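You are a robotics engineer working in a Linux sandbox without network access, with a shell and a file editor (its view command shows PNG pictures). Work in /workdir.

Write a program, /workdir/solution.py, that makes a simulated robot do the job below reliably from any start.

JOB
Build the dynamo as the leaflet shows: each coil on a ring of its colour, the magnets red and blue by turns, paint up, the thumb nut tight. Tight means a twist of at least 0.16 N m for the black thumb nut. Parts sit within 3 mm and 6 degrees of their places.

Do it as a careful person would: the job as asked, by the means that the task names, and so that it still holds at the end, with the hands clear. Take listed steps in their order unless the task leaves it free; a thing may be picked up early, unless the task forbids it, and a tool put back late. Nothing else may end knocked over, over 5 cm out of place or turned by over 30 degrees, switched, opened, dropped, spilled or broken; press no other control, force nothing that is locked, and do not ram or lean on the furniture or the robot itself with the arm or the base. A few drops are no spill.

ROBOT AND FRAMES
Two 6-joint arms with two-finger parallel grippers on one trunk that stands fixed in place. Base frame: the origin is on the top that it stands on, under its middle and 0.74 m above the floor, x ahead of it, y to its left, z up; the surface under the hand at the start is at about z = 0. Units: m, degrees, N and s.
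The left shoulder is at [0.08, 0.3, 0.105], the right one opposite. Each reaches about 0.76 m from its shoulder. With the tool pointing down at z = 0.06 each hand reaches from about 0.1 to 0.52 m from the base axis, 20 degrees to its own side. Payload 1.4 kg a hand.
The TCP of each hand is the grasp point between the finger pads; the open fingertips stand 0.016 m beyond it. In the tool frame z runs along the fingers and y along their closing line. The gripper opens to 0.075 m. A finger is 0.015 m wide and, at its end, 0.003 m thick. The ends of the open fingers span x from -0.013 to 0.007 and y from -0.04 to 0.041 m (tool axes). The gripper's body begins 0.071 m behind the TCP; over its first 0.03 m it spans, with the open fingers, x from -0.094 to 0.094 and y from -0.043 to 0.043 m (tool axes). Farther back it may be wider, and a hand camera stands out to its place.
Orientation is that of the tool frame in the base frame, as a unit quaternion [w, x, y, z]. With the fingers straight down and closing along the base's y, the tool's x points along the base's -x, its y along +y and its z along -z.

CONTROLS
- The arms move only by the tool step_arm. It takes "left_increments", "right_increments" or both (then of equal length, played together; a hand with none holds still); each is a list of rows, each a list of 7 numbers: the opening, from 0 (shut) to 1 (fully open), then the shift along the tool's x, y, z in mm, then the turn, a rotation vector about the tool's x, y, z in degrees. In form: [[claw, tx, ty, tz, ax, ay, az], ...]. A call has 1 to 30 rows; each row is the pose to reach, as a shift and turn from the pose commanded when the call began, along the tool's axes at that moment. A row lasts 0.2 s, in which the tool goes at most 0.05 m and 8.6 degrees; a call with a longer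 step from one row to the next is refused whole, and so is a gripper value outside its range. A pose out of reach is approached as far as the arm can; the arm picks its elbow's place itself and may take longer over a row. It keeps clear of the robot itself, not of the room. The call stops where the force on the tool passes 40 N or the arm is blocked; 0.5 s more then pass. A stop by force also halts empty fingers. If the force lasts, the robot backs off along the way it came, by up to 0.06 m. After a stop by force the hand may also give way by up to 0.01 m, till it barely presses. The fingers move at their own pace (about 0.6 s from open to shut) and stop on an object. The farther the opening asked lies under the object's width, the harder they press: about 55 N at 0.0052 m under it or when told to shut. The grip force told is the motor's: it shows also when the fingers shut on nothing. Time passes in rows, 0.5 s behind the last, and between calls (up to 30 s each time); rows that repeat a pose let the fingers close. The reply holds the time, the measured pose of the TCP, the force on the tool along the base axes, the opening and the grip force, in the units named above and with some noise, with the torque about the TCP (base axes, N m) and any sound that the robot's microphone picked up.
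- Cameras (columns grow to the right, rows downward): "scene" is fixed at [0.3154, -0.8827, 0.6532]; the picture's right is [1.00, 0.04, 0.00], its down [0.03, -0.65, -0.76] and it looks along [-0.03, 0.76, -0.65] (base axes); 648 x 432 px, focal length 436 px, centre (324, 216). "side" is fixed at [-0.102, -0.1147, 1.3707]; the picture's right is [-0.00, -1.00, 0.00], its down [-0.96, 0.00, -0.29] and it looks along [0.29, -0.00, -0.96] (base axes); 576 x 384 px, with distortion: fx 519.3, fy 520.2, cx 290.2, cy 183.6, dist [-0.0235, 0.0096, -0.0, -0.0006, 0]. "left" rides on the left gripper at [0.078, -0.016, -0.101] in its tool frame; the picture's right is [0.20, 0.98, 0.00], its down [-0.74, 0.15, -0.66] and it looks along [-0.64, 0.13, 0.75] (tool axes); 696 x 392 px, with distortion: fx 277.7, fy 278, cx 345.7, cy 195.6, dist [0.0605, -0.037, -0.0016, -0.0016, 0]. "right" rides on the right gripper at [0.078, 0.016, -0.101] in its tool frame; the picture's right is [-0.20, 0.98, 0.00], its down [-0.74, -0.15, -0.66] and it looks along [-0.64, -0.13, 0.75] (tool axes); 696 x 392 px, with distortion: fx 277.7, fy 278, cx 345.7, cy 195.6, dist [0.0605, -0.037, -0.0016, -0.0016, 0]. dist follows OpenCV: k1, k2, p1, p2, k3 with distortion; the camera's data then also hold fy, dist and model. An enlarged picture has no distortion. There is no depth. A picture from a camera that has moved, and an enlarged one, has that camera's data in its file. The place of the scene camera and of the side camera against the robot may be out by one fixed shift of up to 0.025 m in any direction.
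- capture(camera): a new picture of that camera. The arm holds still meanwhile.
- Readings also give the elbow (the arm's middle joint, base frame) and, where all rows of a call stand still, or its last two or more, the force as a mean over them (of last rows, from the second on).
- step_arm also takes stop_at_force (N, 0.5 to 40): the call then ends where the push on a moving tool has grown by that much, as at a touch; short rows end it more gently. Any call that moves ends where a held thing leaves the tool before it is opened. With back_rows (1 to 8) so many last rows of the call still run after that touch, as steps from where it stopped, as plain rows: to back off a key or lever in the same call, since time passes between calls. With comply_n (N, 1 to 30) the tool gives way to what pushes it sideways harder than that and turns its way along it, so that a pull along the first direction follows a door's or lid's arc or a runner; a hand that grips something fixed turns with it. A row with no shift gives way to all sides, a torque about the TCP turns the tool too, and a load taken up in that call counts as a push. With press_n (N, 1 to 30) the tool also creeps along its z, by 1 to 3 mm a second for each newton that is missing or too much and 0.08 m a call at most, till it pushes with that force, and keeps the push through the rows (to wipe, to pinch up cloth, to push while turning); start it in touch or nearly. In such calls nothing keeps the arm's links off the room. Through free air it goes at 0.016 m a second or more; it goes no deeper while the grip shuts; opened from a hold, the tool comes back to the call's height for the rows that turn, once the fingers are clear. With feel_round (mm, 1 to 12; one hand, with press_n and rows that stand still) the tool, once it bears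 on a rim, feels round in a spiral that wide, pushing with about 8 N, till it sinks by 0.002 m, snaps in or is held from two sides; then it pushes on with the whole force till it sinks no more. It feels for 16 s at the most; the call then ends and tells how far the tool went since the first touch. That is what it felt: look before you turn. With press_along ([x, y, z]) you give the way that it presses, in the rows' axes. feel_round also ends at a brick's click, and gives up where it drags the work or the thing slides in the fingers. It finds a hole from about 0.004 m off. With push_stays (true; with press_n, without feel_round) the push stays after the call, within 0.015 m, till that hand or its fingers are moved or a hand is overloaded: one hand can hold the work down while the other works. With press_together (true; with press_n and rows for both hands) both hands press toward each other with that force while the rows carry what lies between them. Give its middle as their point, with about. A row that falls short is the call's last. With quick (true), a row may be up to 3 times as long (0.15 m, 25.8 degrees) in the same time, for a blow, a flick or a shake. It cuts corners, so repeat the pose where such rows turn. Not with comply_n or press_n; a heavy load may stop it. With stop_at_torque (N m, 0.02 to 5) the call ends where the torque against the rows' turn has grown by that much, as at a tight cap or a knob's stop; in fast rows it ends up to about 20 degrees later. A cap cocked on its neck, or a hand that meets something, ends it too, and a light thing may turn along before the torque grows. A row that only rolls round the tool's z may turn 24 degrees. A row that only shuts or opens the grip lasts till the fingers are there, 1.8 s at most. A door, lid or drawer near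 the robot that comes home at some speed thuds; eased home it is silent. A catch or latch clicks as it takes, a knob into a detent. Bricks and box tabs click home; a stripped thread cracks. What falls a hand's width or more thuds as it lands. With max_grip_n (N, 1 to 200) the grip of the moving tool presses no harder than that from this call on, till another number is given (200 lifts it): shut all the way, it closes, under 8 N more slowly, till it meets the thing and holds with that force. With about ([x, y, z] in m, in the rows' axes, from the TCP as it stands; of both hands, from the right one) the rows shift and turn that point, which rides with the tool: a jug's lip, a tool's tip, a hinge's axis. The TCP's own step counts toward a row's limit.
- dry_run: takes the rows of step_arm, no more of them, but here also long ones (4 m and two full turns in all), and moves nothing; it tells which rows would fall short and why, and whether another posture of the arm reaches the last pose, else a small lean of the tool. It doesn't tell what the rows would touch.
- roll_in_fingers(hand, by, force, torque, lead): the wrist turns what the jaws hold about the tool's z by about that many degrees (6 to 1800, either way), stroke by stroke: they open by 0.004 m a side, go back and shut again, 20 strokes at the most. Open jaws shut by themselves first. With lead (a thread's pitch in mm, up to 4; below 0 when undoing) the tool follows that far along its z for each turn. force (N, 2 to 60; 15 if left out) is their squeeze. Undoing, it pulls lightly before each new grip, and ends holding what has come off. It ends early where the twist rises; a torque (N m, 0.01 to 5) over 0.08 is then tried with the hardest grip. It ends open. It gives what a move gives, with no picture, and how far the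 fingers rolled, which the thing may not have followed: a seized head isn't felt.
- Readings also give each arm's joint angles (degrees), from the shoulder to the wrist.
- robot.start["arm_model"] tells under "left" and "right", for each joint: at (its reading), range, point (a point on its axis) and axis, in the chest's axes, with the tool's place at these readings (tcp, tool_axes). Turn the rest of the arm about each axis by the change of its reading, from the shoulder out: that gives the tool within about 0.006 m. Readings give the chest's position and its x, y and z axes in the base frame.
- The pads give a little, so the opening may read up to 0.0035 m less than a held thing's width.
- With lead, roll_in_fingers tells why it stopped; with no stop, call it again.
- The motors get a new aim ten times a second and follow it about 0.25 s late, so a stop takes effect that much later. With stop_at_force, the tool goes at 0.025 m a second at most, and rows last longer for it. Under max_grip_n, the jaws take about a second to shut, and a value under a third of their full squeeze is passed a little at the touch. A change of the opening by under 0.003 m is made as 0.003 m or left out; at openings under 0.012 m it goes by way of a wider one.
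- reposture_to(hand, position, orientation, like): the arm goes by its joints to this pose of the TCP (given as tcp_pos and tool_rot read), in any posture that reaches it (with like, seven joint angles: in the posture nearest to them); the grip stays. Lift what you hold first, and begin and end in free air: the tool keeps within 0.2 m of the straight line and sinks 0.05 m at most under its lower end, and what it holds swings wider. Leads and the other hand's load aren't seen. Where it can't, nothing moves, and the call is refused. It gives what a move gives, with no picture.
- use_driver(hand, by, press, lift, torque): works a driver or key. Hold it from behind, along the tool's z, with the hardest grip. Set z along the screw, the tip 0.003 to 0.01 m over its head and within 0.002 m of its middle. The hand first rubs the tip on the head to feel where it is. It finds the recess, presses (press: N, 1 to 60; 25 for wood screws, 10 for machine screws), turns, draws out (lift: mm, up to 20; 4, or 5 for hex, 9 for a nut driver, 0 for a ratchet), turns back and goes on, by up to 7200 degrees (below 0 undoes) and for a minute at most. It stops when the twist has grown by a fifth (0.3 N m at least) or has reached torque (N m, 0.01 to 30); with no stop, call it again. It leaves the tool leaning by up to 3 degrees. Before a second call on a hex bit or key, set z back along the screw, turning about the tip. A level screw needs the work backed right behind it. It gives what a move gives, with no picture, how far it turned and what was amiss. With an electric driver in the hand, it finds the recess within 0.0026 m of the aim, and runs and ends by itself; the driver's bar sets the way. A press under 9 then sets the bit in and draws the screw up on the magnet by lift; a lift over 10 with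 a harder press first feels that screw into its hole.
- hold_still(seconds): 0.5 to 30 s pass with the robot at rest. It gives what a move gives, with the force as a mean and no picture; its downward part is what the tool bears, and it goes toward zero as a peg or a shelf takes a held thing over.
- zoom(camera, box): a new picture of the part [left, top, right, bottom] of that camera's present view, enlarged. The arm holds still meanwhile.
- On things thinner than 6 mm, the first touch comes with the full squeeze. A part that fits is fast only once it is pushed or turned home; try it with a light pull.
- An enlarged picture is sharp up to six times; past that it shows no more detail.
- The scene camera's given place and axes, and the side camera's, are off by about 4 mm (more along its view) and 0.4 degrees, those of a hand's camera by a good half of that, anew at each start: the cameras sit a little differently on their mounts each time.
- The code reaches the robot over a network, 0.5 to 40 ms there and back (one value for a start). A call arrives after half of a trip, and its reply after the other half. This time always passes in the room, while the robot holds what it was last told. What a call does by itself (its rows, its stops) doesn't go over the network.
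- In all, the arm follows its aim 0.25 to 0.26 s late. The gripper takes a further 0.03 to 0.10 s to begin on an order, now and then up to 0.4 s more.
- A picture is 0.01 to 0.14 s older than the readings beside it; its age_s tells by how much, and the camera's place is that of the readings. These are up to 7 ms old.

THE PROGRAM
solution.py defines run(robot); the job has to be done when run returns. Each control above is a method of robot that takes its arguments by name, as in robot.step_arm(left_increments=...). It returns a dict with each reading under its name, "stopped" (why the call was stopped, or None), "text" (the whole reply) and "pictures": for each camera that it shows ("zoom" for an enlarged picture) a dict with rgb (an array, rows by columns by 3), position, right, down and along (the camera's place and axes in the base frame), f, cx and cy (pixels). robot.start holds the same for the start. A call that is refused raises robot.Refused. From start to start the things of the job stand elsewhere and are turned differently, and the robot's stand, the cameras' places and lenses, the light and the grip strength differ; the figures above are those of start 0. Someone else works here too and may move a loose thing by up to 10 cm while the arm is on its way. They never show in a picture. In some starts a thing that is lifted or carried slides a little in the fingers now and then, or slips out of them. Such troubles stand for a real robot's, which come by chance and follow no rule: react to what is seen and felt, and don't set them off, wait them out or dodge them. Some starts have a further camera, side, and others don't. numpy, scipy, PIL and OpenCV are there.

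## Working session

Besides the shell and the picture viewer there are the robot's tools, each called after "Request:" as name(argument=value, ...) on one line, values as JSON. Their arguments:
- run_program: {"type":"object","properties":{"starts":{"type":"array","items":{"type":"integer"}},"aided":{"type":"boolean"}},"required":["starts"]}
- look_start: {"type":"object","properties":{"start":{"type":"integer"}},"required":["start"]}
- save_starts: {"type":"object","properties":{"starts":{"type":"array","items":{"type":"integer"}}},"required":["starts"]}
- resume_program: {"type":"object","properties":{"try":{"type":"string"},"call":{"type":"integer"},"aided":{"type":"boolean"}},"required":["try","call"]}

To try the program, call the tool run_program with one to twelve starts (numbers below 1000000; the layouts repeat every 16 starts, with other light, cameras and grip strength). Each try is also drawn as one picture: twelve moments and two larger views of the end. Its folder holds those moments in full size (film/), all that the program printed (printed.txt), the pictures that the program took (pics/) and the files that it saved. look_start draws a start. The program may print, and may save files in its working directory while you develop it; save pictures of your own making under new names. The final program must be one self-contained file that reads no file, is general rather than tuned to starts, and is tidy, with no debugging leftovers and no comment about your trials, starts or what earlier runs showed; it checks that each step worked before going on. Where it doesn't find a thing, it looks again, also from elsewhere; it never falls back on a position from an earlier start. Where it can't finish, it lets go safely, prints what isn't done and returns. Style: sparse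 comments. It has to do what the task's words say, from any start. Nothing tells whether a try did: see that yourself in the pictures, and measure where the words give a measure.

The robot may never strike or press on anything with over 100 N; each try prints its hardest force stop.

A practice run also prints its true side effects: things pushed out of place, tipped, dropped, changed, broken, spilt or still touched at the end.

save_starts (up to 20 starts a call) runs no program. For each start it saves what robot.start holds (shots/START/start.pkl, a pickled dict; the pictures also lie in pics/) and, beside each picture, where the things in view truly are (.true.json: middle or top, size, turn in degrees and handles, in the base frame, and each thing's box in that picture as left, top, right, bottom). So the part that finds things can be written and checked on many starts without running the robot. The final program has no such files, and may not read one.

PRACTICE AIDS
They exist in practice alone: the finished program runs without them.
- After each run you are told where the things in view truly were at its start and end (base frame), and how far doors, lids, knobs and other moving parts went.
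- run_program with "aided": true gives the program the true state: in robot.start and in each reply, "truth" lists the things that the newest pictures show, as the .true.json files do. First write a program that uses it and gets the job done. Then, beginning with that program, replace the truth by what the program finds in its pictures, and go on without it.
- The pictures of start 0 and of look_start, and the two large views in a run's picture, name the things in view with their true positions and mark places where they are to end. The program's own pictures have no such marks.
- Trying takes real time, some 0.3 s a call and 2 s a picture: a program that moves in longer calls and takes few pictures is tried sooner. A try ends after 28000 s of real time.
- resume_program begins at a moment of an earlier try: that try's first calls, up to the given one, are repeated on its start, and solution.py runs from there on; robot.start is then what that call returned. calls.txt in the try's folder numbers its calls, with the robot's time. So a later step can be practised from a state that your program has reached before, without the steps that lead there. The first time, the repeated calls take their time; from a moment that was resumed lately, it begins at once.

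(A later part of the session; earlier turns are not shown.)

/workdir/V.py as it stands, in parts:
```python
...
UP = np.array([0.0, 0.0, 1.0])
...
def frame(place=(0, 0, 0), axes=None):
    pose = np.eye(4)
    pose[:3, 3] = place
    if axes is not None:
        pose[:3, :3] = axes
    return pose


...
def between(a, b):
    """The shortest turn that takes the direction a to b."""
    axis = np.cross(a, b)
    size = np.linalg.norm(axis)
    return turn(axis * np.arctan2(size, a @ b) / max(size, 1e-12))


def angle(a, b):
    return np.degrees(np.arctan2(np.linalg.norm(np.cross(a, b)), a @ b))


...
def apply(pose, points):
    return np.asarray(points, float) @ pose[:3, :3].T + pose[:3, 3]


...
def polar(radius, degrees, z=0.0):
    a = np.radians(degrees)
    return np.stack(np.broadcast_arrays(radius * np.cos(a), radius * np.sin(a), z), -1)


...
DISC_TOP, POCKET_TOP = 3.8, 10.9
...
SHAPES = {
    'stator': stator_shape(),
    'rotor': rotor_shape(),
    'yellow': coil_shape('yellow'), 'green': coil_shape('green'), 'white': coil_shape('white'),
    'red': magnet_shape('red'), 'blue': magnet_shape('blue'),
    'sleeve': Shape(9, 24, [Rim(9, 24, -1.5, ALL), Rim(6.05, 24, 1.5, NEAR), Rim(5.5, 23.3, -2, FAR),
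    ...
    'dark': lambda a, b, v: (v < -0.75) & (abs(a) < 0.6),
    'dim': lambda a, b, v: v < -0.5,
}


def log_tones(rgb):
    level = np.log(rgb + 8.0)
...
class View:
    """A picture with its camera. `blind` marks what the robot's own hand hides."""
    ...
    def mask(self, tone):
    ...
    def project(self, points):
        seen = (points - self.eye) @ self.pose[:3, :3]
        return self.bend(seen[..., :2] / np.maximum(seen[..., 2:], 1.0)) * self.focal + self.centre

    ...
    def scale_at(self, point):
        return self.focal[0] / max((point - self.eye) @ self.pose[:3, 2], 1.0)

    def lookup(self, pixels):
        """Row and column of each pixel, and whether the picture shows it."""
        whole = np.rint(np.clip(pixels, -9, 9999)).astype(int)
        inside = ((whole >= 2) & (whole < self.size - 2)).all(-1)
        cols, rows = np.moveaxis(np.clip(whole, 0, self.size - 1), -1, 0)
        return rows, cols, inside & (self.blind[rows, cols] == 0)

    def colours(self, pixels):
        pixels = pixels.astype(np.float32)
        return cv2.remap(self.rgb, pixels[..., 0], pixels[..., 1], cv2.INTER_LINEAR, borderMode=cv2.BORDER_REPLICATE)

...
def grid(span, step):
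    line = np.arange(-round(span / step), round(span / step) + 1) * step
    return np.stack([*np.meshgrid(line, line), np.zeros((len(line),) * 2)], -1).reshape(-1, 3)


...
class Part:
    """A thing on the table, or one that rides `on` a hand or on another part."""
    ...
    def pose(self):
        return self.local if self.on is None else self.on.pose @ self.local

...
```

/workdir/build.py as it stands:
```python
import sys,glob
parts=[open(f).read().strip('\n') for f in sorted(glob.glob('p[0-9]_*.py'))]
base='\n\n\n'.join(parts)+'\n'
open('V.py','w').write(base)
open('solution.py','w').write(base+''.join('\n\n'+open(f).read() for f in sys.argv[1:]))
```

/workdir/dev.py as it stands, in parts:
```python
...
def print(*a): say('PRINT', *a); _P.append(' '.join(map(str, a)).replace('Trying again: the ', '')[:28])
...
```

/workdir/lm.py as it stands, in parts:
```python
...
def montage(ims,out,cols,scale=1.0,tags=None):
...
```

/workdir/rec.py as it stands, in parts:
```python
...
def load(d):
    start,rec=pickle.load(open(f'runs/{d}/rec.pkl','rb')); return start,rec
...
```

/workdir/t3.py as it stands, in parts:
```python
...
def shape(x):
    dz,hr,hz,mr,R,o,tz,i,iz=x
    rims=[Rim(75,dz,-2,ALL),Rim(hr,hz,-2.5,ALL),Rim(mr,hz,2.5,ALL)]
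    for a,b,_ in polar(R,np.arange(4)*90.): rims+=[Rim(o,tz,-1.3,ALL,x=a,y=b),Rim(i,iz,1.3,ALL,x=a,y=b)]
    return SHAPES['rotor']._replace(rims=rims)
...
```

Request:
run_program(starts=[0,4,6,7,10,11,13,15], aided=true)

```text
start 0: the program ran to its end; ended at 384 s after 281 calls; force stops 0; side effects: none; picture: runs/014_start0/film.png
truly, at the start (base frame, m): yellow coil middle [0.455, 0.011, 0.009], turned -109.0 degrees; green coil middle [0.138, 0.037, 0.009], turned -83.0 degrees; white coil middle [0.326, 0.027, 0.009], turned -138.0 degrees; yellow coil middle [0.25, 0.015, 0.009], turned -117.0 degrees; green coil middle [0.329, 0.281, 0.009], turned 31.0 degrees; white coil middle [0.318, 0.163, 0.009], turned -109.0 degrees; brass shaft sleeve middle [0.438, 0.072, 0.012], turned 59.0 degrees; rotor bearing middle [0.45, -0.062, 0.005], turned 171.0 degrees; magnet rotor middle [0.407, -0.324, 0.013], turned -93.0 degrees; rotor bearing middle [0.384, 0.144, 0.005], turned 4.0 degrees; red rotor magnet middle [0.289, -0.238, 0.008], turned -66.0 degrees; blue rotor magnet middle [0.265, -0.305, 0.008], turned -143.0 degrees; red rotor magnet middle [0.178, -0.18, 0.008], turned 11.0 degrees; blue rotor magnet middle [0.278, -0.402, 0.008], turned 86.0 degrees; black thumb nut middle [0.311, -0.54, 0.008], turned -101.0 degrees; stator plate middle [0.303, -0.11, 0.037], turned -90.0 degrees
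truly, at the end (base frame, m): 
white is not where it was.|The dynamo is built.

start 4: the program ran to its end; ended at 252 s after 206 calls; force stops 0; side effects: none; picture: runs/014_start4/film.png
truly, at the start (base frame, m): yellow coil middle [0.319, 0.317, 0.009], turned -89.0 degrees; green coil middle [0.174, 0.134, 0.009], turned -94.0 degrees; white coil middle [0.448, 0.179, 0.009], turned 55.0 degrees; yellow coil middle [0.222, 0.365, 0.009], turned 63.0 degrees; green coil middle [0.403, 0.378, 0.009], turned -98.0 degrees; white coil middle [0.24, 0.268, 0.009], turned 51.0 degrees; brass shaft sleeve middle [0.142, 0.397, 0.012], turned -95.0 degrees; rotor bearing middle [0.58, 0.365, 0.005], turned 88.0 degrees; magnet rotor middle [0.392, -0.103, 0.013], turned -97.0 degrees; rotor bearing middle [0.444, 0.035, 0.005], turned -175.0 degrees; red rotor magnet middle [0.134, 0.008, 0.008], turned -71.0 degrees; blue rotor magnet middle [0.275, -0.159, 0.008], turned -19.0 degrees; red rotor magnet middle [0.194, -0.091, 0.008], turned -16.0 degrees; blue rotor magnet middle [0.238, -0.258, 0.008], turned 150.0 degrees; black thumb nut middle [0.31, -0.351, 0.008], turned 8.0 degrees; stator plate middle [0.303, 0.09, 0.037], turned -90.0 degrees
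truly, at the end (base frame, m): yellow coil middle [0.308, 0.325, 0.017], turned -166.0 degrees; green coil middle [0.358, 0.09, 0.021], turned -103.0 degrees; white coil middle [0.33, 0.138, 0.021], turned 63.0 degrees; yellow coil middle [0.222, 0.365, 0.009], turned 63.0 degrees; green coil middle [0.306, 0.16, 0.03], turned -137.0 degrees; white coil middle [0.24, 0.268, 0.009], turned 51.0 degrees; brass shaft sleeve middle [0.142, 0.397, 0.012], turned -95.0 degrees; rotor bearing middle [0.58, 0.365, 0.005], turned 88.0 degrees; magnet rotor middle [0.392, -0.103, 0.013], turned -97.0 degrees; rotor bearing middle [0.444, 0.035, 0.005], turned -175.0 degrees; red rotor magnet middle [0.183, 0.003, 0.008], turned -141.0 degrees; blue rotor magnet middle [0.275, -0.159, 0.008], turned -19.0 degrees; red rotor magnet middle [0.194, -0.09, 0.008], turned -16.0 degrees; blue rotor magnet middle [0.238, -0.258, 0.008], turned 150.0 degrees; black thumb nut middle [0.272, -0.044, 0.008], turned 111.0 degrees; stator plate middle [0.303, 0.09, 0.037], turned -90.0 degrees
CRASH AttributeError("'NoneType' object has no attribute 'kind'")
green is not where it was.|x the sleeve is not where it

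start 6: the program ran to its end; ended at 348 s after 267 calls; force stops 0; side effects: none; picture: runs/014_start6/film.png
truly, at the start (base frame, m): yellow coil middle [0.362, 0.138, 0.009], turned -156.0 degrees; green coil middle [0.3, 0.117, 0.009], turned -69.0 degrees; white coil middle [0.432, 0.192, 0.009], turned -55.0 degrees; yellow coil middle [0.35, 0.296, 0.009], turned -28.0 degrees; green coil middle [0.332, 0.22, 0.009], turned 175.0 degrees; white coil middle [0.21, 0.163, 0.009], turned 65.0 degrees; brass shaft sleeve middle [0.465, 0.0, 0.012], turned 116.0 degrees; rotor bearing middle [0.497, 0.332, 0.005], turned 99.0 degrees; magnet rotor middle [0.418, -0.241, 0.013], turned -91.0 degrees; rotor bearing middle [0.283, 0.342, 0.005], turned 26.0 degrees; red rotor magnet middle [0.121, -0.041, 0.008], turned -83.0 degrees; blue rotor magnet middle [0.279, -0.152, 0.008], turned -60.0 degrees; red rotor magnet middle [0.213, -0.206, 0.008], turned 44.0 degrees; blue rotor magnet middle [0.259, -0.358, 0.008], turned 123.0 degrees; black thumb nut middle [0.333, -0.359, 0.008], turned 107.0 degrees; stator plate middle [0.303, -0.01, 0.037], turned -90.0 degrees
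truly, at the end (base frame, m): 
yellow is not where it was.|x the red is not where it wa|The dynamo is built.

start 7: the program ran to its end; ended at 381 s after 321 calls; force stops 0; side effects: none; picture: runs/014_start7/film.png
truly, at the start (base frame, m): yellow coil middle [0.206, 0.108, 0.009], turned -78.0 degrees; green coil middle [0.147, 0.115, 0.009], turned -177.0 degrees; white coil middle [0.358, 0.076, 0.009], turned -93.0 degrees; yellow coil middle [0.242, 0.248, 0.009], turned -100.0 degrees; green coil middle [0.203, 0.344, 0.009], turned 82.0 degrees; white coil middle [0.36, 0.195, 0.009], turned -66.0 degrees; brass shaft sleeve middle [0.421, 0.009, 0.012], turned -79.0 degrees; rotor bearing middle [0.41, -0.07, 0.005], turned 77.0 degrees; magnet rotor middle [0.331, -0.282, 0.013], turned 1.0 degrees; rotor bearing middle [0.273, 0.123, 0.005], turned -62.0 degrees; red rotor magnet middle [0.065, -0.155, 0.008], turned 12.0 degrees; blue rotor magnet middle [0.181, -0.318, 0.008], turned 68.0 degrees; red rotor magnet middle [0.139, -0.192, 0.008], turned 32.0 degrees; blue rotor magnet middle [0.206, -0.391, 0.008], turned -107.0 degrees; black thumb nut middle [0.296, -0.408, 0.008], turned 65.0 degrees; stator plate middle [0.253, -0.06, 0.037], turned -90.0 degrees
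truly, at the end (base frame, m): 
white slipped out of the fin|x the nut is not where it wa|x the sleeve slipped out of |The dynamo is built.

start 10: the program ran to its end; ended at 388 s after 292 calls; force stops 0; side effects: none; picture: runs/014_start10/film.png
truly, at the start (base frame, m): yellow coil middle [0.329, 0.288, 0.009], turned -11.0 degrees; green coil middle [0.115, 0.158, 0.009], turned -115.0 degrees; white coil middle [0.235, 0.126, 0.009], turned 14.0 degrees; yellow coil middle [0.277, 0.413, 0.009], turned -10.0 degrees; green coil middle [0.365, 0.226, 0.009], turned -141.0 degrees; white coil middle [0.319, 0.135, 0.009], turned -87.0 degrees; brass shaft sleeve middle [0.262, 0.352, 0.012], turned 108.0 degrees; rotor bearing middle [0.266, 0.207, 0.005], turned 118.0 degrees; magnet rotor middle [0.396, -0.22, 0.013], turned -87.0 degrees; rotor bearing middle [0.467, 0.257, 0.005], turned 167.0 degrees; red rotor magnet middle [0.157, -0.098, 0.008], turned -57.0 degrees; blue rotor magnet middle [0.049, -0.109, 0.008], turned -135.0 degrees; red rotor magnet middle [0.191, -0.173, 0.008], turned 80.0 degrees; blue rotor magnet middle [0.268, -0.378, 0.008], turned 130.0 degrees; black thumb nut middle [0.469, -0.387, 0.008], turned 123.0 degrees; stator plate middle [0.303, -0.01, 0.037], turned -90.0 degrees
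truly, at the end (base frame, m): yellow coil middle [0.276, 0.038, 0.021], turned -60.0 degrees; green coil middle [0.365, 0.093, 0.009], turned 42.0 degrees; white coil middle [0.17, 0.075, 0.017], turned -116.0 degrees; yellow coil middle [0.242, 0.029, 0.029], turned -88.0 degrees; green coil middle [0.358, -0.01, 0.021], turned -175.0 degrees; white coil middle [0.33, 0.038, 0.021], turned -173.0 degrees; brass shaft sleeve middle [0.132, -0.003, 0.012], turned -14.0 degrees; rotor bearing middle [0.321, 0.083, 0.011], turned 111.0 degrees; magnet rotor middle [0.214, -0.024, 0.038], turned -40.0 degrees; rotor bearing middle [0.467, 0.257, 0.005], turned 167.0 degrees; red rotor magnet middle [0.265, -0.022, 0.02], turned -69.0 degrees; blue rotor magnet middle [0.049, -0.109, 0.008], turned -135.0 degrees; red rotor magnet middle [0.191, -0.173, 0.008], turned 80.0 degrees; blue rotor magnet middle [0.268, -0.378, 0.008], turned 130.0 degrees; black thumb nut middle [0.457, -0.347, 0.008], turned -32.0 degrees; stator plate middle [0.303, -0.01, 0.037], turned -90.0 degrees
x the blue is not where it w|The dynamo is built.

start 11: the program ran to its end; ended at 145 s after 106 calls; force stops 0; side effects: none; picture: runs/014_start11/film.png
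truly, at the start (base frame, m): yellow coil middle [0.453, 0.087, 0.009], turned 58.0 degrees; green coil middle [0.136, 0.069, 0.009], turned 89.0 degrees; white coil middle [0.323, 0.072, 0.009], turned -161.0 degrees; yellow coil middle [0.121, 0.141, 0.009], turned -166.0 degrees; green coil middle [0.346, 0.245, 0.009], turned 159.0 degrees; white coil middle [0.228, 0.14, 0.009], turned 165.0 degrees; brass shaft sleeve middle [0.519, 0.213, 0.012], turned 70.0 degrees; rotor bearing middle [0.447, -0.072, 0.005], turned -132.0 degrees; magnet rotor middle [0.406, -0.3, 0.013], turned -88.0 degrees; rotor bearing middle [0.22, 0.212, 0.005], turned -37.0 degrees; red rotor magnet middle [0.234, -0.266, 0.008], turned 113.0 degrees; blue rotor magnet middle [0.278, -0.399, 0.008], turned 5.0 degrees; red rotor magnet middle [0.27, -0.318, 0.008], turned -56.0 degrees; blue rotor magnet middle [0.185, -0.391, 0.008], turned 88.0 degrees; black thumb nut middle [0.242, -0.469, 0.008], turned -70.0 degrees; stator plate middle [0.303, -0.11, 0.037], turned -90.0 degrees
truly, at the end (base frame, m): yellow coil middle [0.453, 0.087, 0.009], turned 58.0 degrees; green coil middle [0.358, -0.11, 0.021], turned 44.0 degrees; white coil middle [0.33, -0.063, 0.021], turned 146.0 degrees; yellow coil middle [0.121, 0.141, 0.009], turned -166.0 degrees; green coil middle [0.346, 0.245, 0.009], turned 159.0 degrees; white coil middle [0.228, 0.14, 0.009], turned 165.0 degrees; brass shaft sleeve middle [0.519, 0.213, 0.012], turned 70.0 degrees; rotor bearing middle [0.447, -0.072, 0.005], turned -132.0 degrees; magnet rotor middle [0.406, -0.3, 0.013], turned -88.0 degrees; rotor bearing middle [0.22, 0.212, 0.005], turned -37.0 degrees; red rotor magnet middle [0.234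, -0.266, 0.008], turned 113.0 degrees; blue rotor magnet middle [0.284, -0.404, 0.008], turned -115.0 degrees; red rotor magnet middle [0.27, -0.318, 0.008], turned -56.0 degrees; blue rotor magnet middle [0.185, -0.391, 0.008], turned 88.0 degrees; black thumb nut middle [0.242, -0.469, 0.008], turned -70.0 degrees; stator plate middle [0.303, -0.11, 0.037], turned -90.0 degrees
CRASH AttributeError("'NoneType' object has no attribute 'kind'")

start 13: the program ran to its end; ended at 346 s after 245 calls; force stops 0; side effects: none; picture: runs/014_start13/film.png
truly, at the start (base frame, m): yellow coil middle [0.323, 0.141, 0.009], turned -77.0 degrees; green coil middle [0.15, 0.222, 0.009], turned 138.0 degrees; white coil middle [0.372, 0.199, 0.009], turned 0.0 degrees; yellow coil middle [0.296, 0.4, 0.009], turned -47.0 degrees; green coil middle [0.437, 0.172, 0.009], turned 83.0 degrees; white coil middle [0.285, 0.254, 0.009], turned -95.0 degrees; brass shaft sleeve middle [0.265, 0.153, 0.012], turned 135.0 degrees; rotor bearing middle [0.471, 0.075, 0.005], turned 75.0 degrees; magnet rotor middle [0.406, -0.268, 0.013], turned 71.0 degrees; rotor bearing middle [0.369, 0.315, 0.005], turned 64.0 degrees; red rotor magnet middle [0.219, -0.125, 0.008], turned -82.0 degrees; blue rotor magnet middle [0.24, -0.234, 0.008], turned -48.0 degrees; red rotor magnet middle [0.165, -0.181, 0.008], turned 114.0 degrees; blue rotor magnet middle [0.187, -0.293, 0.008], turned 169.0 degrees; black thumb nut middle [0.371, -0.414, 0.008], turned -158.0 degrees; dynamo leaflet middle [0.609, 0.061, 0.133], turned -88.0 degrees
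truly, at the end (base frame, m): 
x the bearing is not where i|The dynamo is built.

start 15: the program ran to its end; ended at 129 s after 88 calls; force stops 0; side effects: none; picture: runs/014_start15/film.png
truly, at the start (base frame, m): yellow coil middle [0.357, 0.224, 0.009], turned -84.0 degrees; green coil middle [0.289, 0.151, 0.009], turned -177.0 degrees; white coil middle [0.469, 0.08, 0.009], turned 4.0 degrees; yellow coil middle [0.109, 0.157, 0.009], turned -179.0 degrees; green coil middle [0.447, 0.285, 0.009], turned -37.0 degrees; white coil middle [0.169, 0.202, 0.009], turned -144.0 degrees; brass shaft sleeve middle [0.475, -0.039, 0.012], turned -178.0 degrees; rotor bearing middle [0.4, 0.151, 0.005], turned 10.0 degrees; magnet rotor middle [0.41, -0.226, 0.013], turned -88.0 degrees; rotor bearing middle [0.28, 0.211, 0.005], turned 147.0 degrees; red rotor magnet middle [0.232, -0.147, 0.008], turned -121.0 degrees; blue rotor magnet middle [0.27, -0.212, 0.008], turned -3.0 degrees; red rotor magnet middle [0.181, -0.213, 0.008], turned 155.0 degrees; blue rotor magnet middle [0.159, -0.296, 0.008], turned -136.0 degrees; black thumb nut middle [0.232, -0.48, 0.008], turned -45.0 degrees; stator plate middle [0.303, -0.01, 0.037], turned -90.0 degrees
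truly, at the end (base frame, m): yellow coil middle [0.357, 0.224, 0.009], turned -84.0 degrees; green coil middle [0.358, -0.01, 0.021], turned 169.0 degrees; white coil middle [0.469, 0.08, 0.009], turned 4.0 degrees; yellow coil middle [0.109, 0.157, 0.009], turned -179.0 degrees; green coil middle [0.447, 0.285, 0.009], turned -37.0 degrees; white coil middle [0.169, 0.202, 0.009], turned -144.0 degrees; brass shaft sleeve middle [0.475, -0.039, 0.012], turned -178.0 degrees; rotor bearing middle [0.4, 0.151, 0.005], turned 10.0 degrees; magnet rotor middle [0.41, -0.226, 0.013], turned -88.0 degrees; rotor bearing middle [0.28, 0.211, 0.005], turned 147.0 degrees; red rotor magnet middle [0.24, -0.138, 0.008], turned 171.0 degrees; blue rotor magnet middle [0.27, -0.212, 0.008], turned -3.0 degrees; red rotor magnet middle [0.181, -0.213, 0.008], turned 155.0 degrees; blue rotor magnet middle [0.159, -0.296, 0.008], turned -136.0 degrees; black thumb nut middle [0.232, -0.48, 0.008], turned -45.0 degrees; stator plate middle [0.303, -0.01, 0.037], turned -90.0 degrees
CRASH AttributeError("'NoneType' object has no attribute 'kind'")
```

```bash
cd /workdir && grep -H SHOTS runs/014*/log.txt | sed 's/runs.014_start//; s/.log.txt//; s/  */ /g' | cut -c1-100; cat > t16.py <<'E'
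import pickle,glob,rec,sys,numpy as np,V,cv2
def drops(pat='014*'):
    for f in sorted(glob.glob(f'runs/{pat}/drops.pkl')):
        run=f.split('/')[1]; R=rec.load(run)[1]; R=[r for r in R if not isinstance(r[2],str)]
        for i,d in enumerate(pickle.load(open(f,'rb'))):
            def mk(c,R=R):
                rgb=rec.pic(R[c['call']-1][2])['rgb']
                v=V.View(dict(rgb=rgb,right=[1,0,0],down=[0,1,0],along=[0,0,1],position=[0,0,0],f=1,cx=0,cy=0),c['wood'])
                v.pose,v.focal,v.centre,v.lens=c['pose'],c['focal'],c['centre'],c['lens']; v.blind=np.unpackbits(c['blind']).reshape(rgb.shape[:2]); return v
            yield dict(d,tag=f"{run[9:]}.{i}",mk=mk)
def crop(v,place,mm=40,size=150):
    p=v.project(place); h=mm*v.scale_at(place); M=np.array([[size/2/h,0,size/2-p[0]*size/2/h],[0,size/2/h,size/2-p[1]*size/2/h]])
    return cv2.warpAffine(np.clip(v.rgb,0,255).astype(np.uint8),M,(size,size),flags=cv2.INTER_LINEAR),M
if __name__=='__main__':
    from lm import montage
    ims=[];tags=[]
    for d in drops():
        if d['place'] is None: continue
        Z=[c for c in d['views'] if c['zoom']]
        ims.append(np.hstack([crop(d['mk'](c),d['place'],40 if d['kind']!='rotor' else 110,140)[0] for c in (Z*3)[:3]])); tags.append(f"{d['tag']} {d['kind']} t{d['tilt']} z{d['place'][2]:.0f}")
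    montage(ims,'v/a.png',4,1,tags)
E
python3 t16.py
```

```text
0:[102] SHOTS red [ 329.9 -449.75 11.14] [ 333.63 -448.71 13. ] 90
0:[121] SHOTS red [ 328.39 -451.72 16.54] [ 333.63 -441.71 13. ] 151
0:[142] SHOTS nut [ 265.85 -482.96 19.8 ] [ 314.63 -540.71 8. ] 0
0:[167] SHOTS white [196.1 74.98 19.96] [321.63 162.29 9. ] 0
0:[190] SHOTS sleeve [190.25 75.07 17.54] [441.63 71.29 12. ] 0
0:[210] SHOTS green [282.59 -79.67 91.47] [332.63 280.29 9. ] 0
0:[229] SHOTS bearing [279.23 -40.53 68.89] [387.63 143.29 5. ] 0
0:[246] SHOTS blue [273.6 -90.87 86.86] [ 281.63 -402.71 8. ] 0
0:[263] SHOTS yellow [ 285.41 -164.83 81.19] [253.63 14.29 9. ] 0
0:[280] SHOTS rotor [ 217.69 -153.39 88.27] [ 410.63 -324.71 13. ] 0
10:[138] SHOTS nut [ 450.45 -375.51 16.72] [ 446.25 -344.97 8. ] 0
10:[166] SHOTS white [168.95 71.8 26.33] [159.25 77.03 17. ] 90
10:[190] SHOTS sleeve [152.54 -0.57 38.75] [121.25 -0.97 12. ] 180
10:[207] SHOTS yellow [234.66 25.96 83.58] [232.25 31.03 29. ] 34
10:[224] SHOTS bearing [311.54 61.36 62.88] [311.25 83.03 11. ] 30
10:[245] SHOTS red [257.57 -22.28 82.92] [254.25 -19.97 20. ] 0
10:[273] SHOTS green [324.26 42.65 64.23] [354.25 95.03 9. ] 180
10:[291] SHOTS rotor [211.37 -21.03 89.74] [203.25 -21.97 38. ] 20
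11:[89] SHOTS blue [ 284.11 -406.04 17.47] [ 295.32 -400.67 12. ] 90
11:[106] SHOTS blue [ 299.03 -404.36 9.08] [ 302.32 -404.67 8. ] 180
13:[69] SHOTS red [ 226.44 -120.5 15.36] [ 226.23 -109.46 13. ] 90
13:[86] SHOTS red [ 225.43 -120.9 10.2 ] [ 224.23 -118.46 12. ] 160
13:[109] SHOTS nut [ 374.84 -404.81 16.99] [ 372.23 -405.46 8. ] 0
13:[137] SHOTS yellow [183.93 72.77 24.27] [324.23 149.54 9. ] 0
13:[165] SHOTS sleeve [180.77 73.99 15.71] [266.23 161.54 12. ] 0
13:[182] SHOTS white [238.38 -11.98 63.7 ] [373.23 207.54 9. ] 0
13:[207] SHOTS blue [237.4 10.57 64.1 ] [ 245.23 -222.46 8. ] 0
13:[226] SHOTS white [311.93 37.61 91.01] [286.23 262.54 9. ] 0
13:[244] SHOTS rotor [214.34 -17.09 86.56] [ 407.23 -259.46 13. ] 0
15:[71] SHOTS red [ 239.27 -136.12 18.6 ] [ 242.75 -130.5 12. ] 90
15:[88] SHOTS red [ 238.91 -135.9 18.28] [ 240.75 -136.5 8. ] 180
4:[120] SHOTS red [195.84 0.07 20.63] [193.79 -7.21 13. ] 90
4:[140] SHOTS red [195.25 -1.58 24.1 ] [197.79 -7.21 8. ] 180
4:[161] SHOTS nut [254.71 -46.78 17.5 ] [286.79 -54.21 8. ] 0
4:[182] SHOTS yellow [329.02 314.68 18.32] [322.79 314.79 17. ] 90
4:[206] SHOTS green [316. 154.2 81.4] [320.79 149.79 30. ] 37
6:[130] SHOTS nut [ 329.33 -361. 16.81] [ 323.87 -371.88 8. ] 0
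6:[154] SHOTS yellow [185.48 93.71 26.3 ] [183.87 92.12 18. ] 90
6:[176] SHOTS sleeve [ 404.77 -104.06 10.37] [ 406.87 -109.88 9. ] 90
6:[194] SHOTS green [234.15 -7.19 80.7 ] [235.87 -7.88 78. ] 1
6:[211] SHOTS bearing [297.38 58.88 78.77] [280.87 341.12 5. ] 0
6:[229] SHOTS blue [329.28 -65.65 64.63] [ 276.87 -152.88 8. ] 0
6:[247] SHOTS white [264.9 42.26 80.16] [429.87 191.12 9. ] 0
6:[266] SHOTS rotor [263.68 -76.85 90.33] [ 415.87 -241.88 13. ] 0
7:[136] SHOTS blue [ 239.09 -465.82 15.25] [ 232.61 -446.73 13. ] 90
7:[153] SHOTS blue [ 240.05 -464.93 16.3 ] [ 224.61 -454.73 16. ] 160
7:[182] SHOTS white [179.58 74.13 18.26] [369.61 203.27 9. ] 0
7:[216] SHOTS yellow [214.03 -30.87 64.43] [251.61 256.27 9. ] 0
7:[233] SHOTS bearing [274.58 -75.86 85.77] [282.61 131.27 5. ] 0
7:[278] SHOTS red [228.33 -42.12 82.99] [ 74.61 -146.73 8. ] 0
7:[302] SHOTS green [252.64 -1.85 65.65] [212.61 352.27 9. ] 0
7:[320] SHOTS rotor [ 229.03 -141.34 88.95] [ 340.61 -273.73 13. ] 0
```

View /workdir/v/a.png

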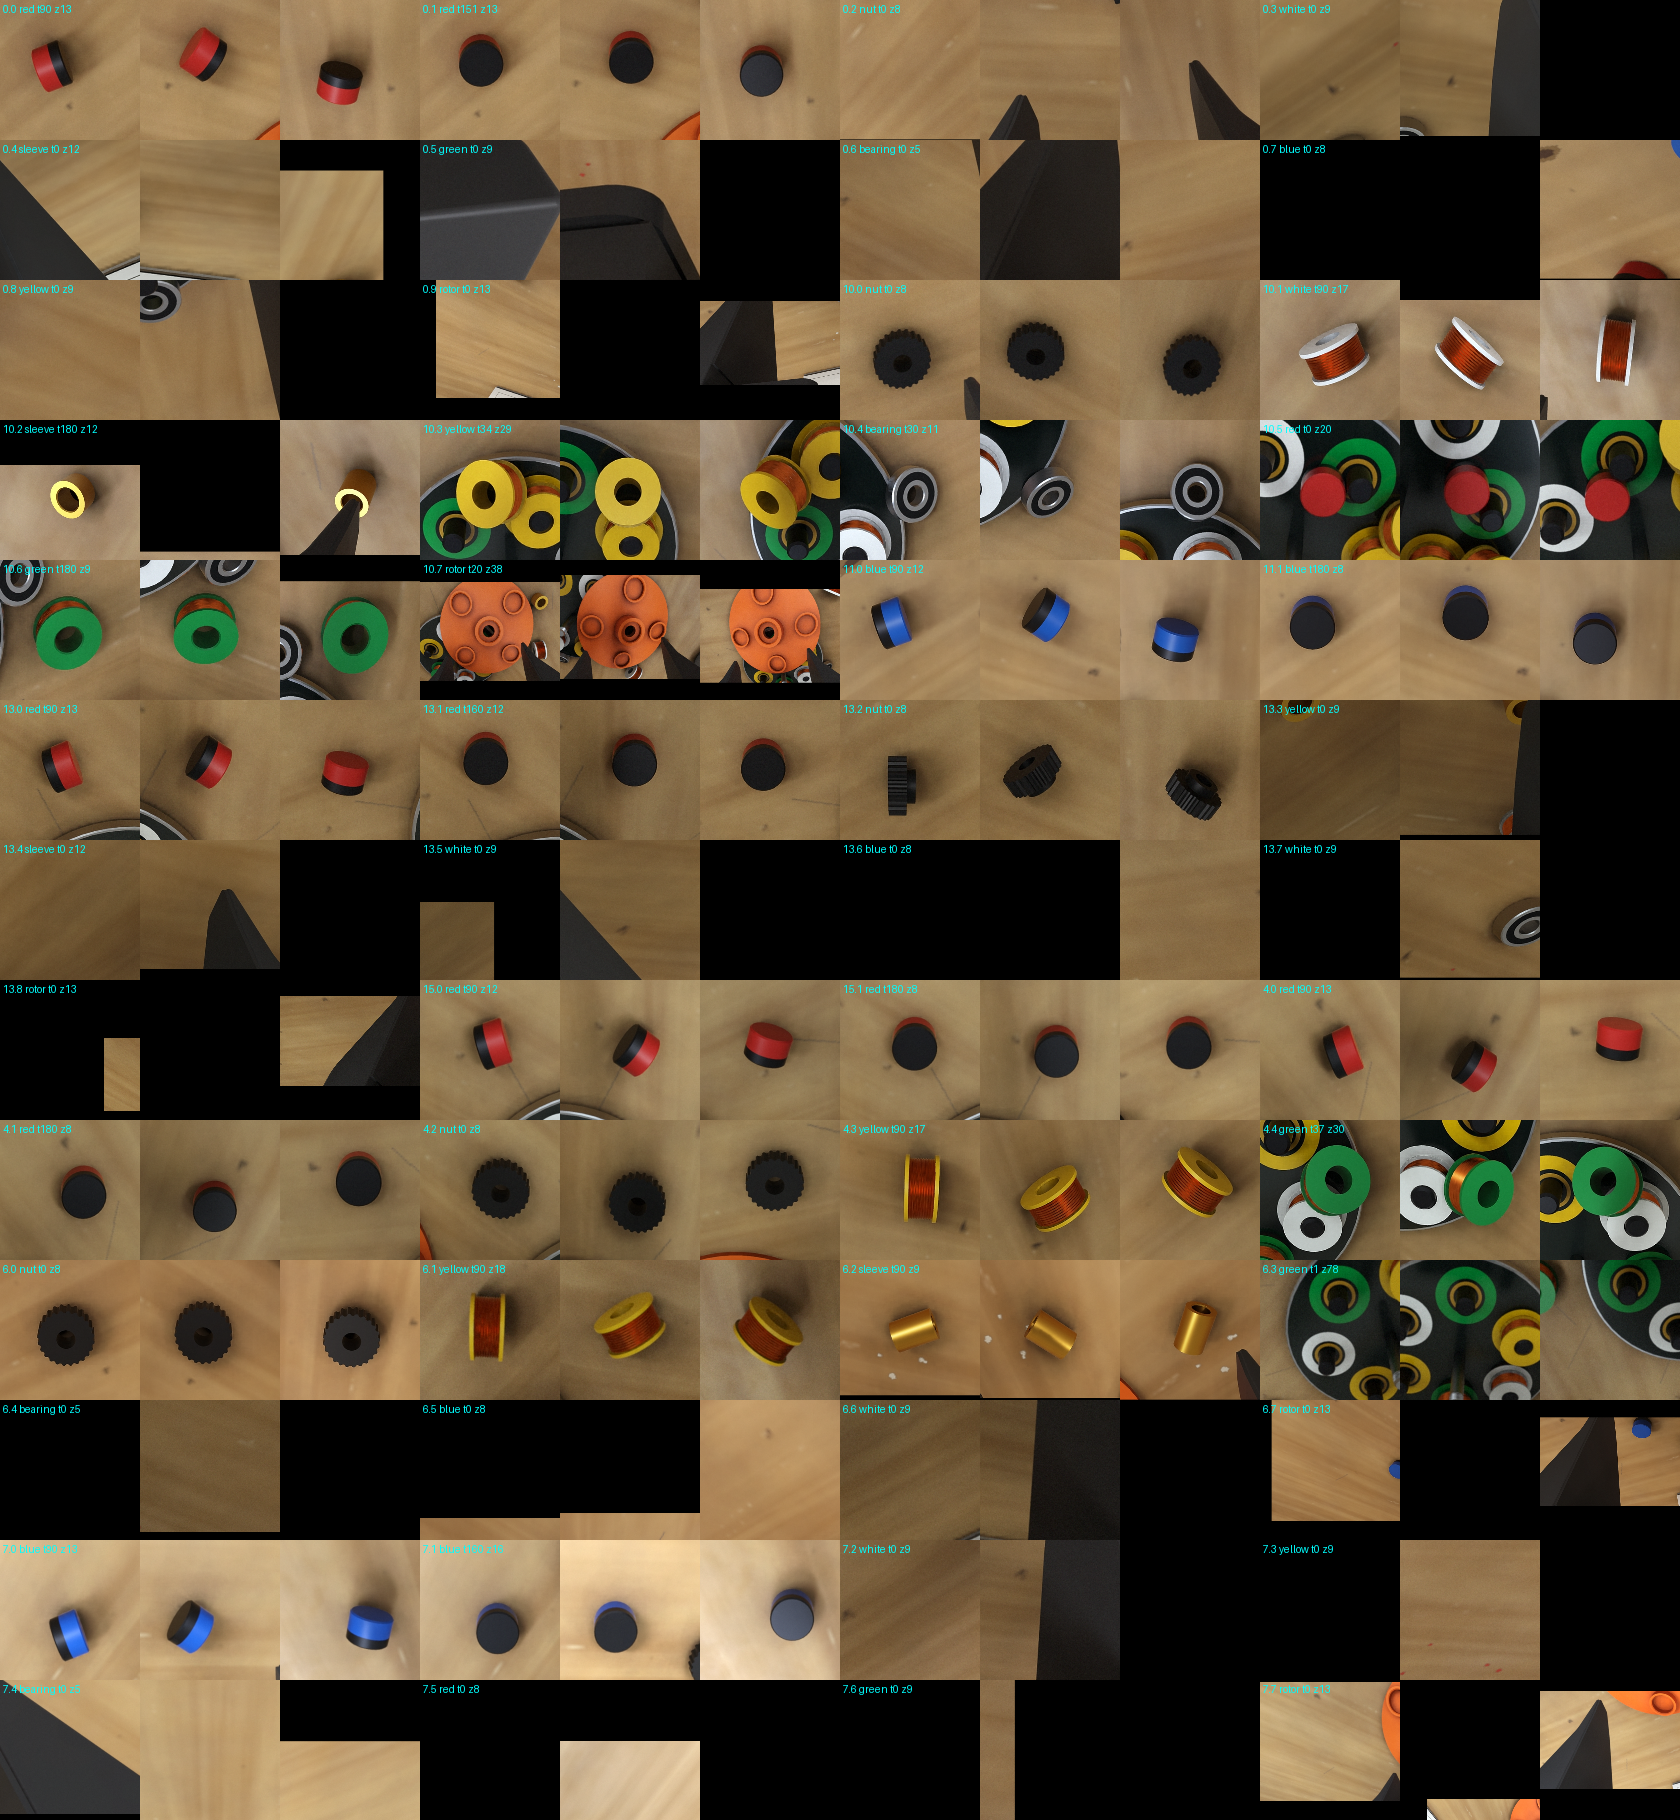

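```bash
cd /workdir
cat > p2b.py <<'E'
# A part seen from any side: its cylinders (radius, foot, top), and bands of tone that face
# down (-1), outward (0) or up (1).
Band = namedtuple('Band', 'tone radius z facing')
Skin = namedtuple('Skin', 'bodies bands')


def both_ends(height, *rings):
    return [Band(tone, radius, z, facing) for tone, radius in rings for z, facing in ((0, -1), (height, 1))]


SKINS = {
    **{colour: Skin([(18, 0, 18)], both_ends(18, (colour, 10), (colour, 15.5))
                    + [Band(colour, 18, 1, 0), Band(colour, 18, 17, 0)]
                    + [Band('orange', 17, z, 0) for z in (5, 9, 13)]) for colour in ('yellow', 'green', 'white')},
    **{colour: Skin([(12.5, 0, 15.5)], [Band('black', r, 0, -1) for r in (5, 10)] + [Band(colour, r, 16, 1) for r in (5, 10)]
                    + [Band('black', 12.5, 2.5, 0), Band(colour, 12.5, 8, 0), Band(colour, 12.5, 13, 0)])
       for colour in ('red', 'blue')},
    'sleeve': Skin([(9, 0, 24)], both_ends(24, ('gold', 7.5)) + [Band('gold', 9, z, 0) for z in (3, 9, 15, 21)]),
    'bearing': Skin([(15, 0, 9)], both_ends(9, ('steel', 7), ('dark', 10.4), ('dark', 10.5), ('steel', 13.8))),
    'nut': Skin([(15.7, 4, 15), (9, 0, 4)], [Band('black', 13, 4, -1), Band('black', 7.5, 0, -1), Band('black', 8, 15, 1),
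                                            Band('black', 13, 15, 1), Band('black', 15, 7, 0), Band('black', 15, 12, 0)]),
    'rotor': Skin([(75, 0, DISC_TOP), (21, DISC_TOP, 26)], [Band('orange', r, DISC_TOP, 1) for r in (35, 55, 70)]
                  + [Band('orange', 19, 26, 1), Band('-orange', 3, 19, 1)]),
}


def skin_match(views, skin, middles, axes, width):
    """How well parts with these middles and axes match the views in tone and outline, from 0 to 1."""
    half = max(top for _, _, top in skin.bodies) / 2
    sums = np.zeros((4, len(middles)))
    for view in views:
        sight = view.eye - middles
        distance = np.linalg.norm(sight, axis=1, keepdims=True)
        end_on = (sight * axes).sum(1, keepdims=True) / distance
        near = sight - axes * end_on * distance
        near /= np.maximum(np.linalg.norm(near, axis=1, keepdims=True), 1e-6)
        across = np.cross(axes, near)

        def pixels(radius, angles, z):
            ring = polar(radius, angles)[None]
            return view.project(middles[:, None] + ring[..., :1] * near[:, None] + ring[..., 1:2] * across[:, None]
                                + (z - half + 0 * end_on)[..., None] * axes[:, None])

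        for tone, radius, z, facing in skin.bands:
            angles = np.arange(0, 360, 45) if facing else np.linspace(-55, 55, 5)
            weight = np.maximum(facing * end_on, 0) if facing else np.sqrt(1 - np.minimum(end_on ** 2, 1))
            rows, cols, shown = view.lookup(pixels(radius, angles, z))
            sums[0] += (weight * view.mask(tone)[rows, cols] * shown).mean(1)
            sums[1] += (weight * np.maximum(shown, 0.3)).mean(1)
        way = np.sign(end_on)
        for radius, foot, top in skin.bodies:
            middle, reach = (foot + top) / 2, (top - foot) / 2
            for angles, side in ((np.linspace(110, 250, 7), way), (np.linspace(-70, 70, 7), -way), ((-88, 88), 0 * way)):
                inner, outer = (pixels(radius + grow, angles, middle + side * (reach + grow)) for grow in (-width, width))
                shown = view.lookup(inner)[2] & view.lookup(outer)[2]
                contrast = (np.log((view.colours(inner) + 12) / (view.colours(outer) + 12)) ** 2).sum(-1)
                sums[2] += radius * (shown * contrast / (contrast + 0.15)).sum(1)
                sums[3] += radius * np.maximum(shown, 0.3).sum(1)
    return (sums[0] / np.maximum(sums[1], 1e-6)) ** 2 * sums[2] / sums[3]


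def locate_fallen(views, kind, places):
    """The best pose, in any attitude, of a part whose middle is near one of the places, and its score."""
    skin, random = SKINS[kind], np.random.default_rng(0)
    middles = places[random.integers(len(places), size=12000)]
    axes = np.zeros_like(middles) + UP
    for mm, spread, width in ((1.5, 2, 3), (3, 0.4, 2.5), (2.5, 0.3, 2), (2, 0.2, 1.5), (1.3, 0.12, 1.2), (0.8, 0.07, 1), (0.5, 0.04, 1)):
        moved = (random.random((len(middles), 1)) > 0.05)
        middles = middles + moved * random.normal(0, mm, middles.shape)
        axes = (axes + moved * random.normal(0, spread, axes.shape)) * random.choice((1, -1), (len(axes), 1), p=(0.9, 0.1))
        axes /= np.linalg.norm(axes, axis=1, keepdims=True)
        scores = skin_match(views, skin, middles, axes, width)
        order = np.argsort(-scores)[:1500]
        cells = np.rint(np.hstack([middles[order] / (4 * mm), axes[order] / max(2 * spread, 0.3)]))
        kept = order[np.sort(np.unique(cells, axis=0, return_index=True)[1])[:int(60 * mm)]]
        score, middles, axes = scores[kept[0]], np.repeat(middles[kept], 40, 0), np.repeat(axes[kept], 40, 0)
    half = max(top for _, _, top in skin.bodies) / 2
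    return frame(middles[0] - half * axes[0], between(UP, axes[0])), score


def toned_places(views, kind, near, span, solids):
    """Places in the air round `near` that show the part's tones in all views, and lie in nothing known."""
    size = SHAPES[kind].radius
    places = (grid(span, 4) + (*near[:2], 0) + np.arange(6, 76, 4)[:, None, None] * UP).reshape(-1, 3)
    for x, y, radius, foot, top in solids:
        places = places[(np.hypot(places[:, 0] - x, places[:, 1] - y) > radius + 3) | (abs(places[:, 2] - (foot + top) / 2) > (top - foot) / 2 + 3)]
    worth, seen = np.ones(len(places)), np.zeros(len(places))
    for view in views:
        own = np.any([view.mask(band.tone) for band in SKINS[kind].bands if band.tone[0] != '-'], 0) & (view.blind == 0)
        inner, outer = (cv2.blur(own.astype(np.float32), (1 + int(size * view.scale_at(near) * share),) * 2) for share in (1.3, 4))
        rows, cols, shown = view.lookup(view.project(places))
        worth = np.where(shown, np.minimum(worth, (inner - 0.7 * outer)[rows, cols]), worth)
        seen += shown
    worth *= seen > 1
    return places[np.argsort(-worth)[:1500]][:max((worth > 0.5 * worth.max()).sum(), 1)]
E
python3 - <<'E'
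s=open('/workdir/p2_vis.py').read()
s=s.replace("""    'dim': lambda a, b, v: v < -0.5,
""","""    'dim': lambda a, b, v: v < -0.5,
    'gold': lambda a, b, v: (a > -0.25) & (a < 0.5) & (b > 0.3),
    'steel': lambda a, b, v: (abs(a + 0.2) < 0.25) & (abs(b + 0.35) < 0.3) & (v > -0.75),
    'black': lambda a, b, v: (abs(a + 0.1) < 0.45) & (b > -0.9) & ((v < -0.75) | (v < -0.15) & (b < -0.25)),
""")
open('/workdir/p2_vis.py','w').write(s)
E
python3 build.py; cat > t17.py <<'E'
import sys,time,pickle; from t16 import *; from lm import montage
from V import *; exec(open('p2b.py').read())
np.set_printoptions(precision=1,suppress=True)
part=int(sys.argv[1]); nparts=int(sys.argv[2]); sel=sys.argv[3:]; out=[]
def draw(v,kind,pose,size=130):
    sk=SKINS[kind]; half=max(t for _,_,t in sk.bodies)/2; im,M=crop(v,apply(pose,UP*half),34 if kind!='rotor' else 105,size)
    for r,f,t in sk.bodies:
        for z,col in((f,(0,255,255)),(t,(255,0,255))):
            for p in v.project(apply(pose,polar(r,np.arange(0,360,15),z)))@M[:,:2].T+M[:,2]: cv2.circle(im,tuple(np.rint(p).astype(int).tolist()),0,col)
    return im
for i,d in enumerate(drops()):
    if i%nparts!=part or sel and not any(s in(d['tag'],d['kind']) for s in sel): continue
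    views=[d['mk'](c) for c in d['views'] if not c['zoom']]; t0=time.time()
    solids=[s for k,p in d['parts'] for s in Part(k,p).solids()]
    P=toned_places(views,d['kind'],d['near']*(1,1,0),130,solids); pose,score=locate_fallen(views,d['kind'],P); q=Part(d['kind'],pose)
    tag=f"{d['tag']} {d['kind']} s{score:.2f} t{angle(pose[:3,2],UP):.0f} z{q.middle[2]:.0f} n{len(P)}"
    print(tag,q.middle,'| truth',d['place'],d['tilt'],f'{time.time()-t0:.1f}s') if sel else 0
    out.append((i,np.hstack([draw(v,d['kind'],pose) for v in views]),tag,time.time()-t0))
pickle.dump(out,open(f'v/o{part}.pk','wb'))
E
cat > t17.sh <<'E'
export OMP_NUM_THREADS=1
python3 ${T:-t17.py} 0 2 $@ & python3 ${T:-t17.py} 1 2 $@; wait
python3 -c "
import pickle; from lm import montage
o=sorted(pickle.load(open('v/o0.pk','rb'))+pickle.load(open('v/o1.pk','rb')),key=lambda x:x[0]); print(len(o),max(x[3] for x in o))
montage([x[1] for x in o],'v/a.png',4,1,[x[2] for x in o])"
E
time bash t17.sh
```

```text
52 1.352234125137329
real	0m31.703s
user	1m1.048s
sys	0m0.382s
```

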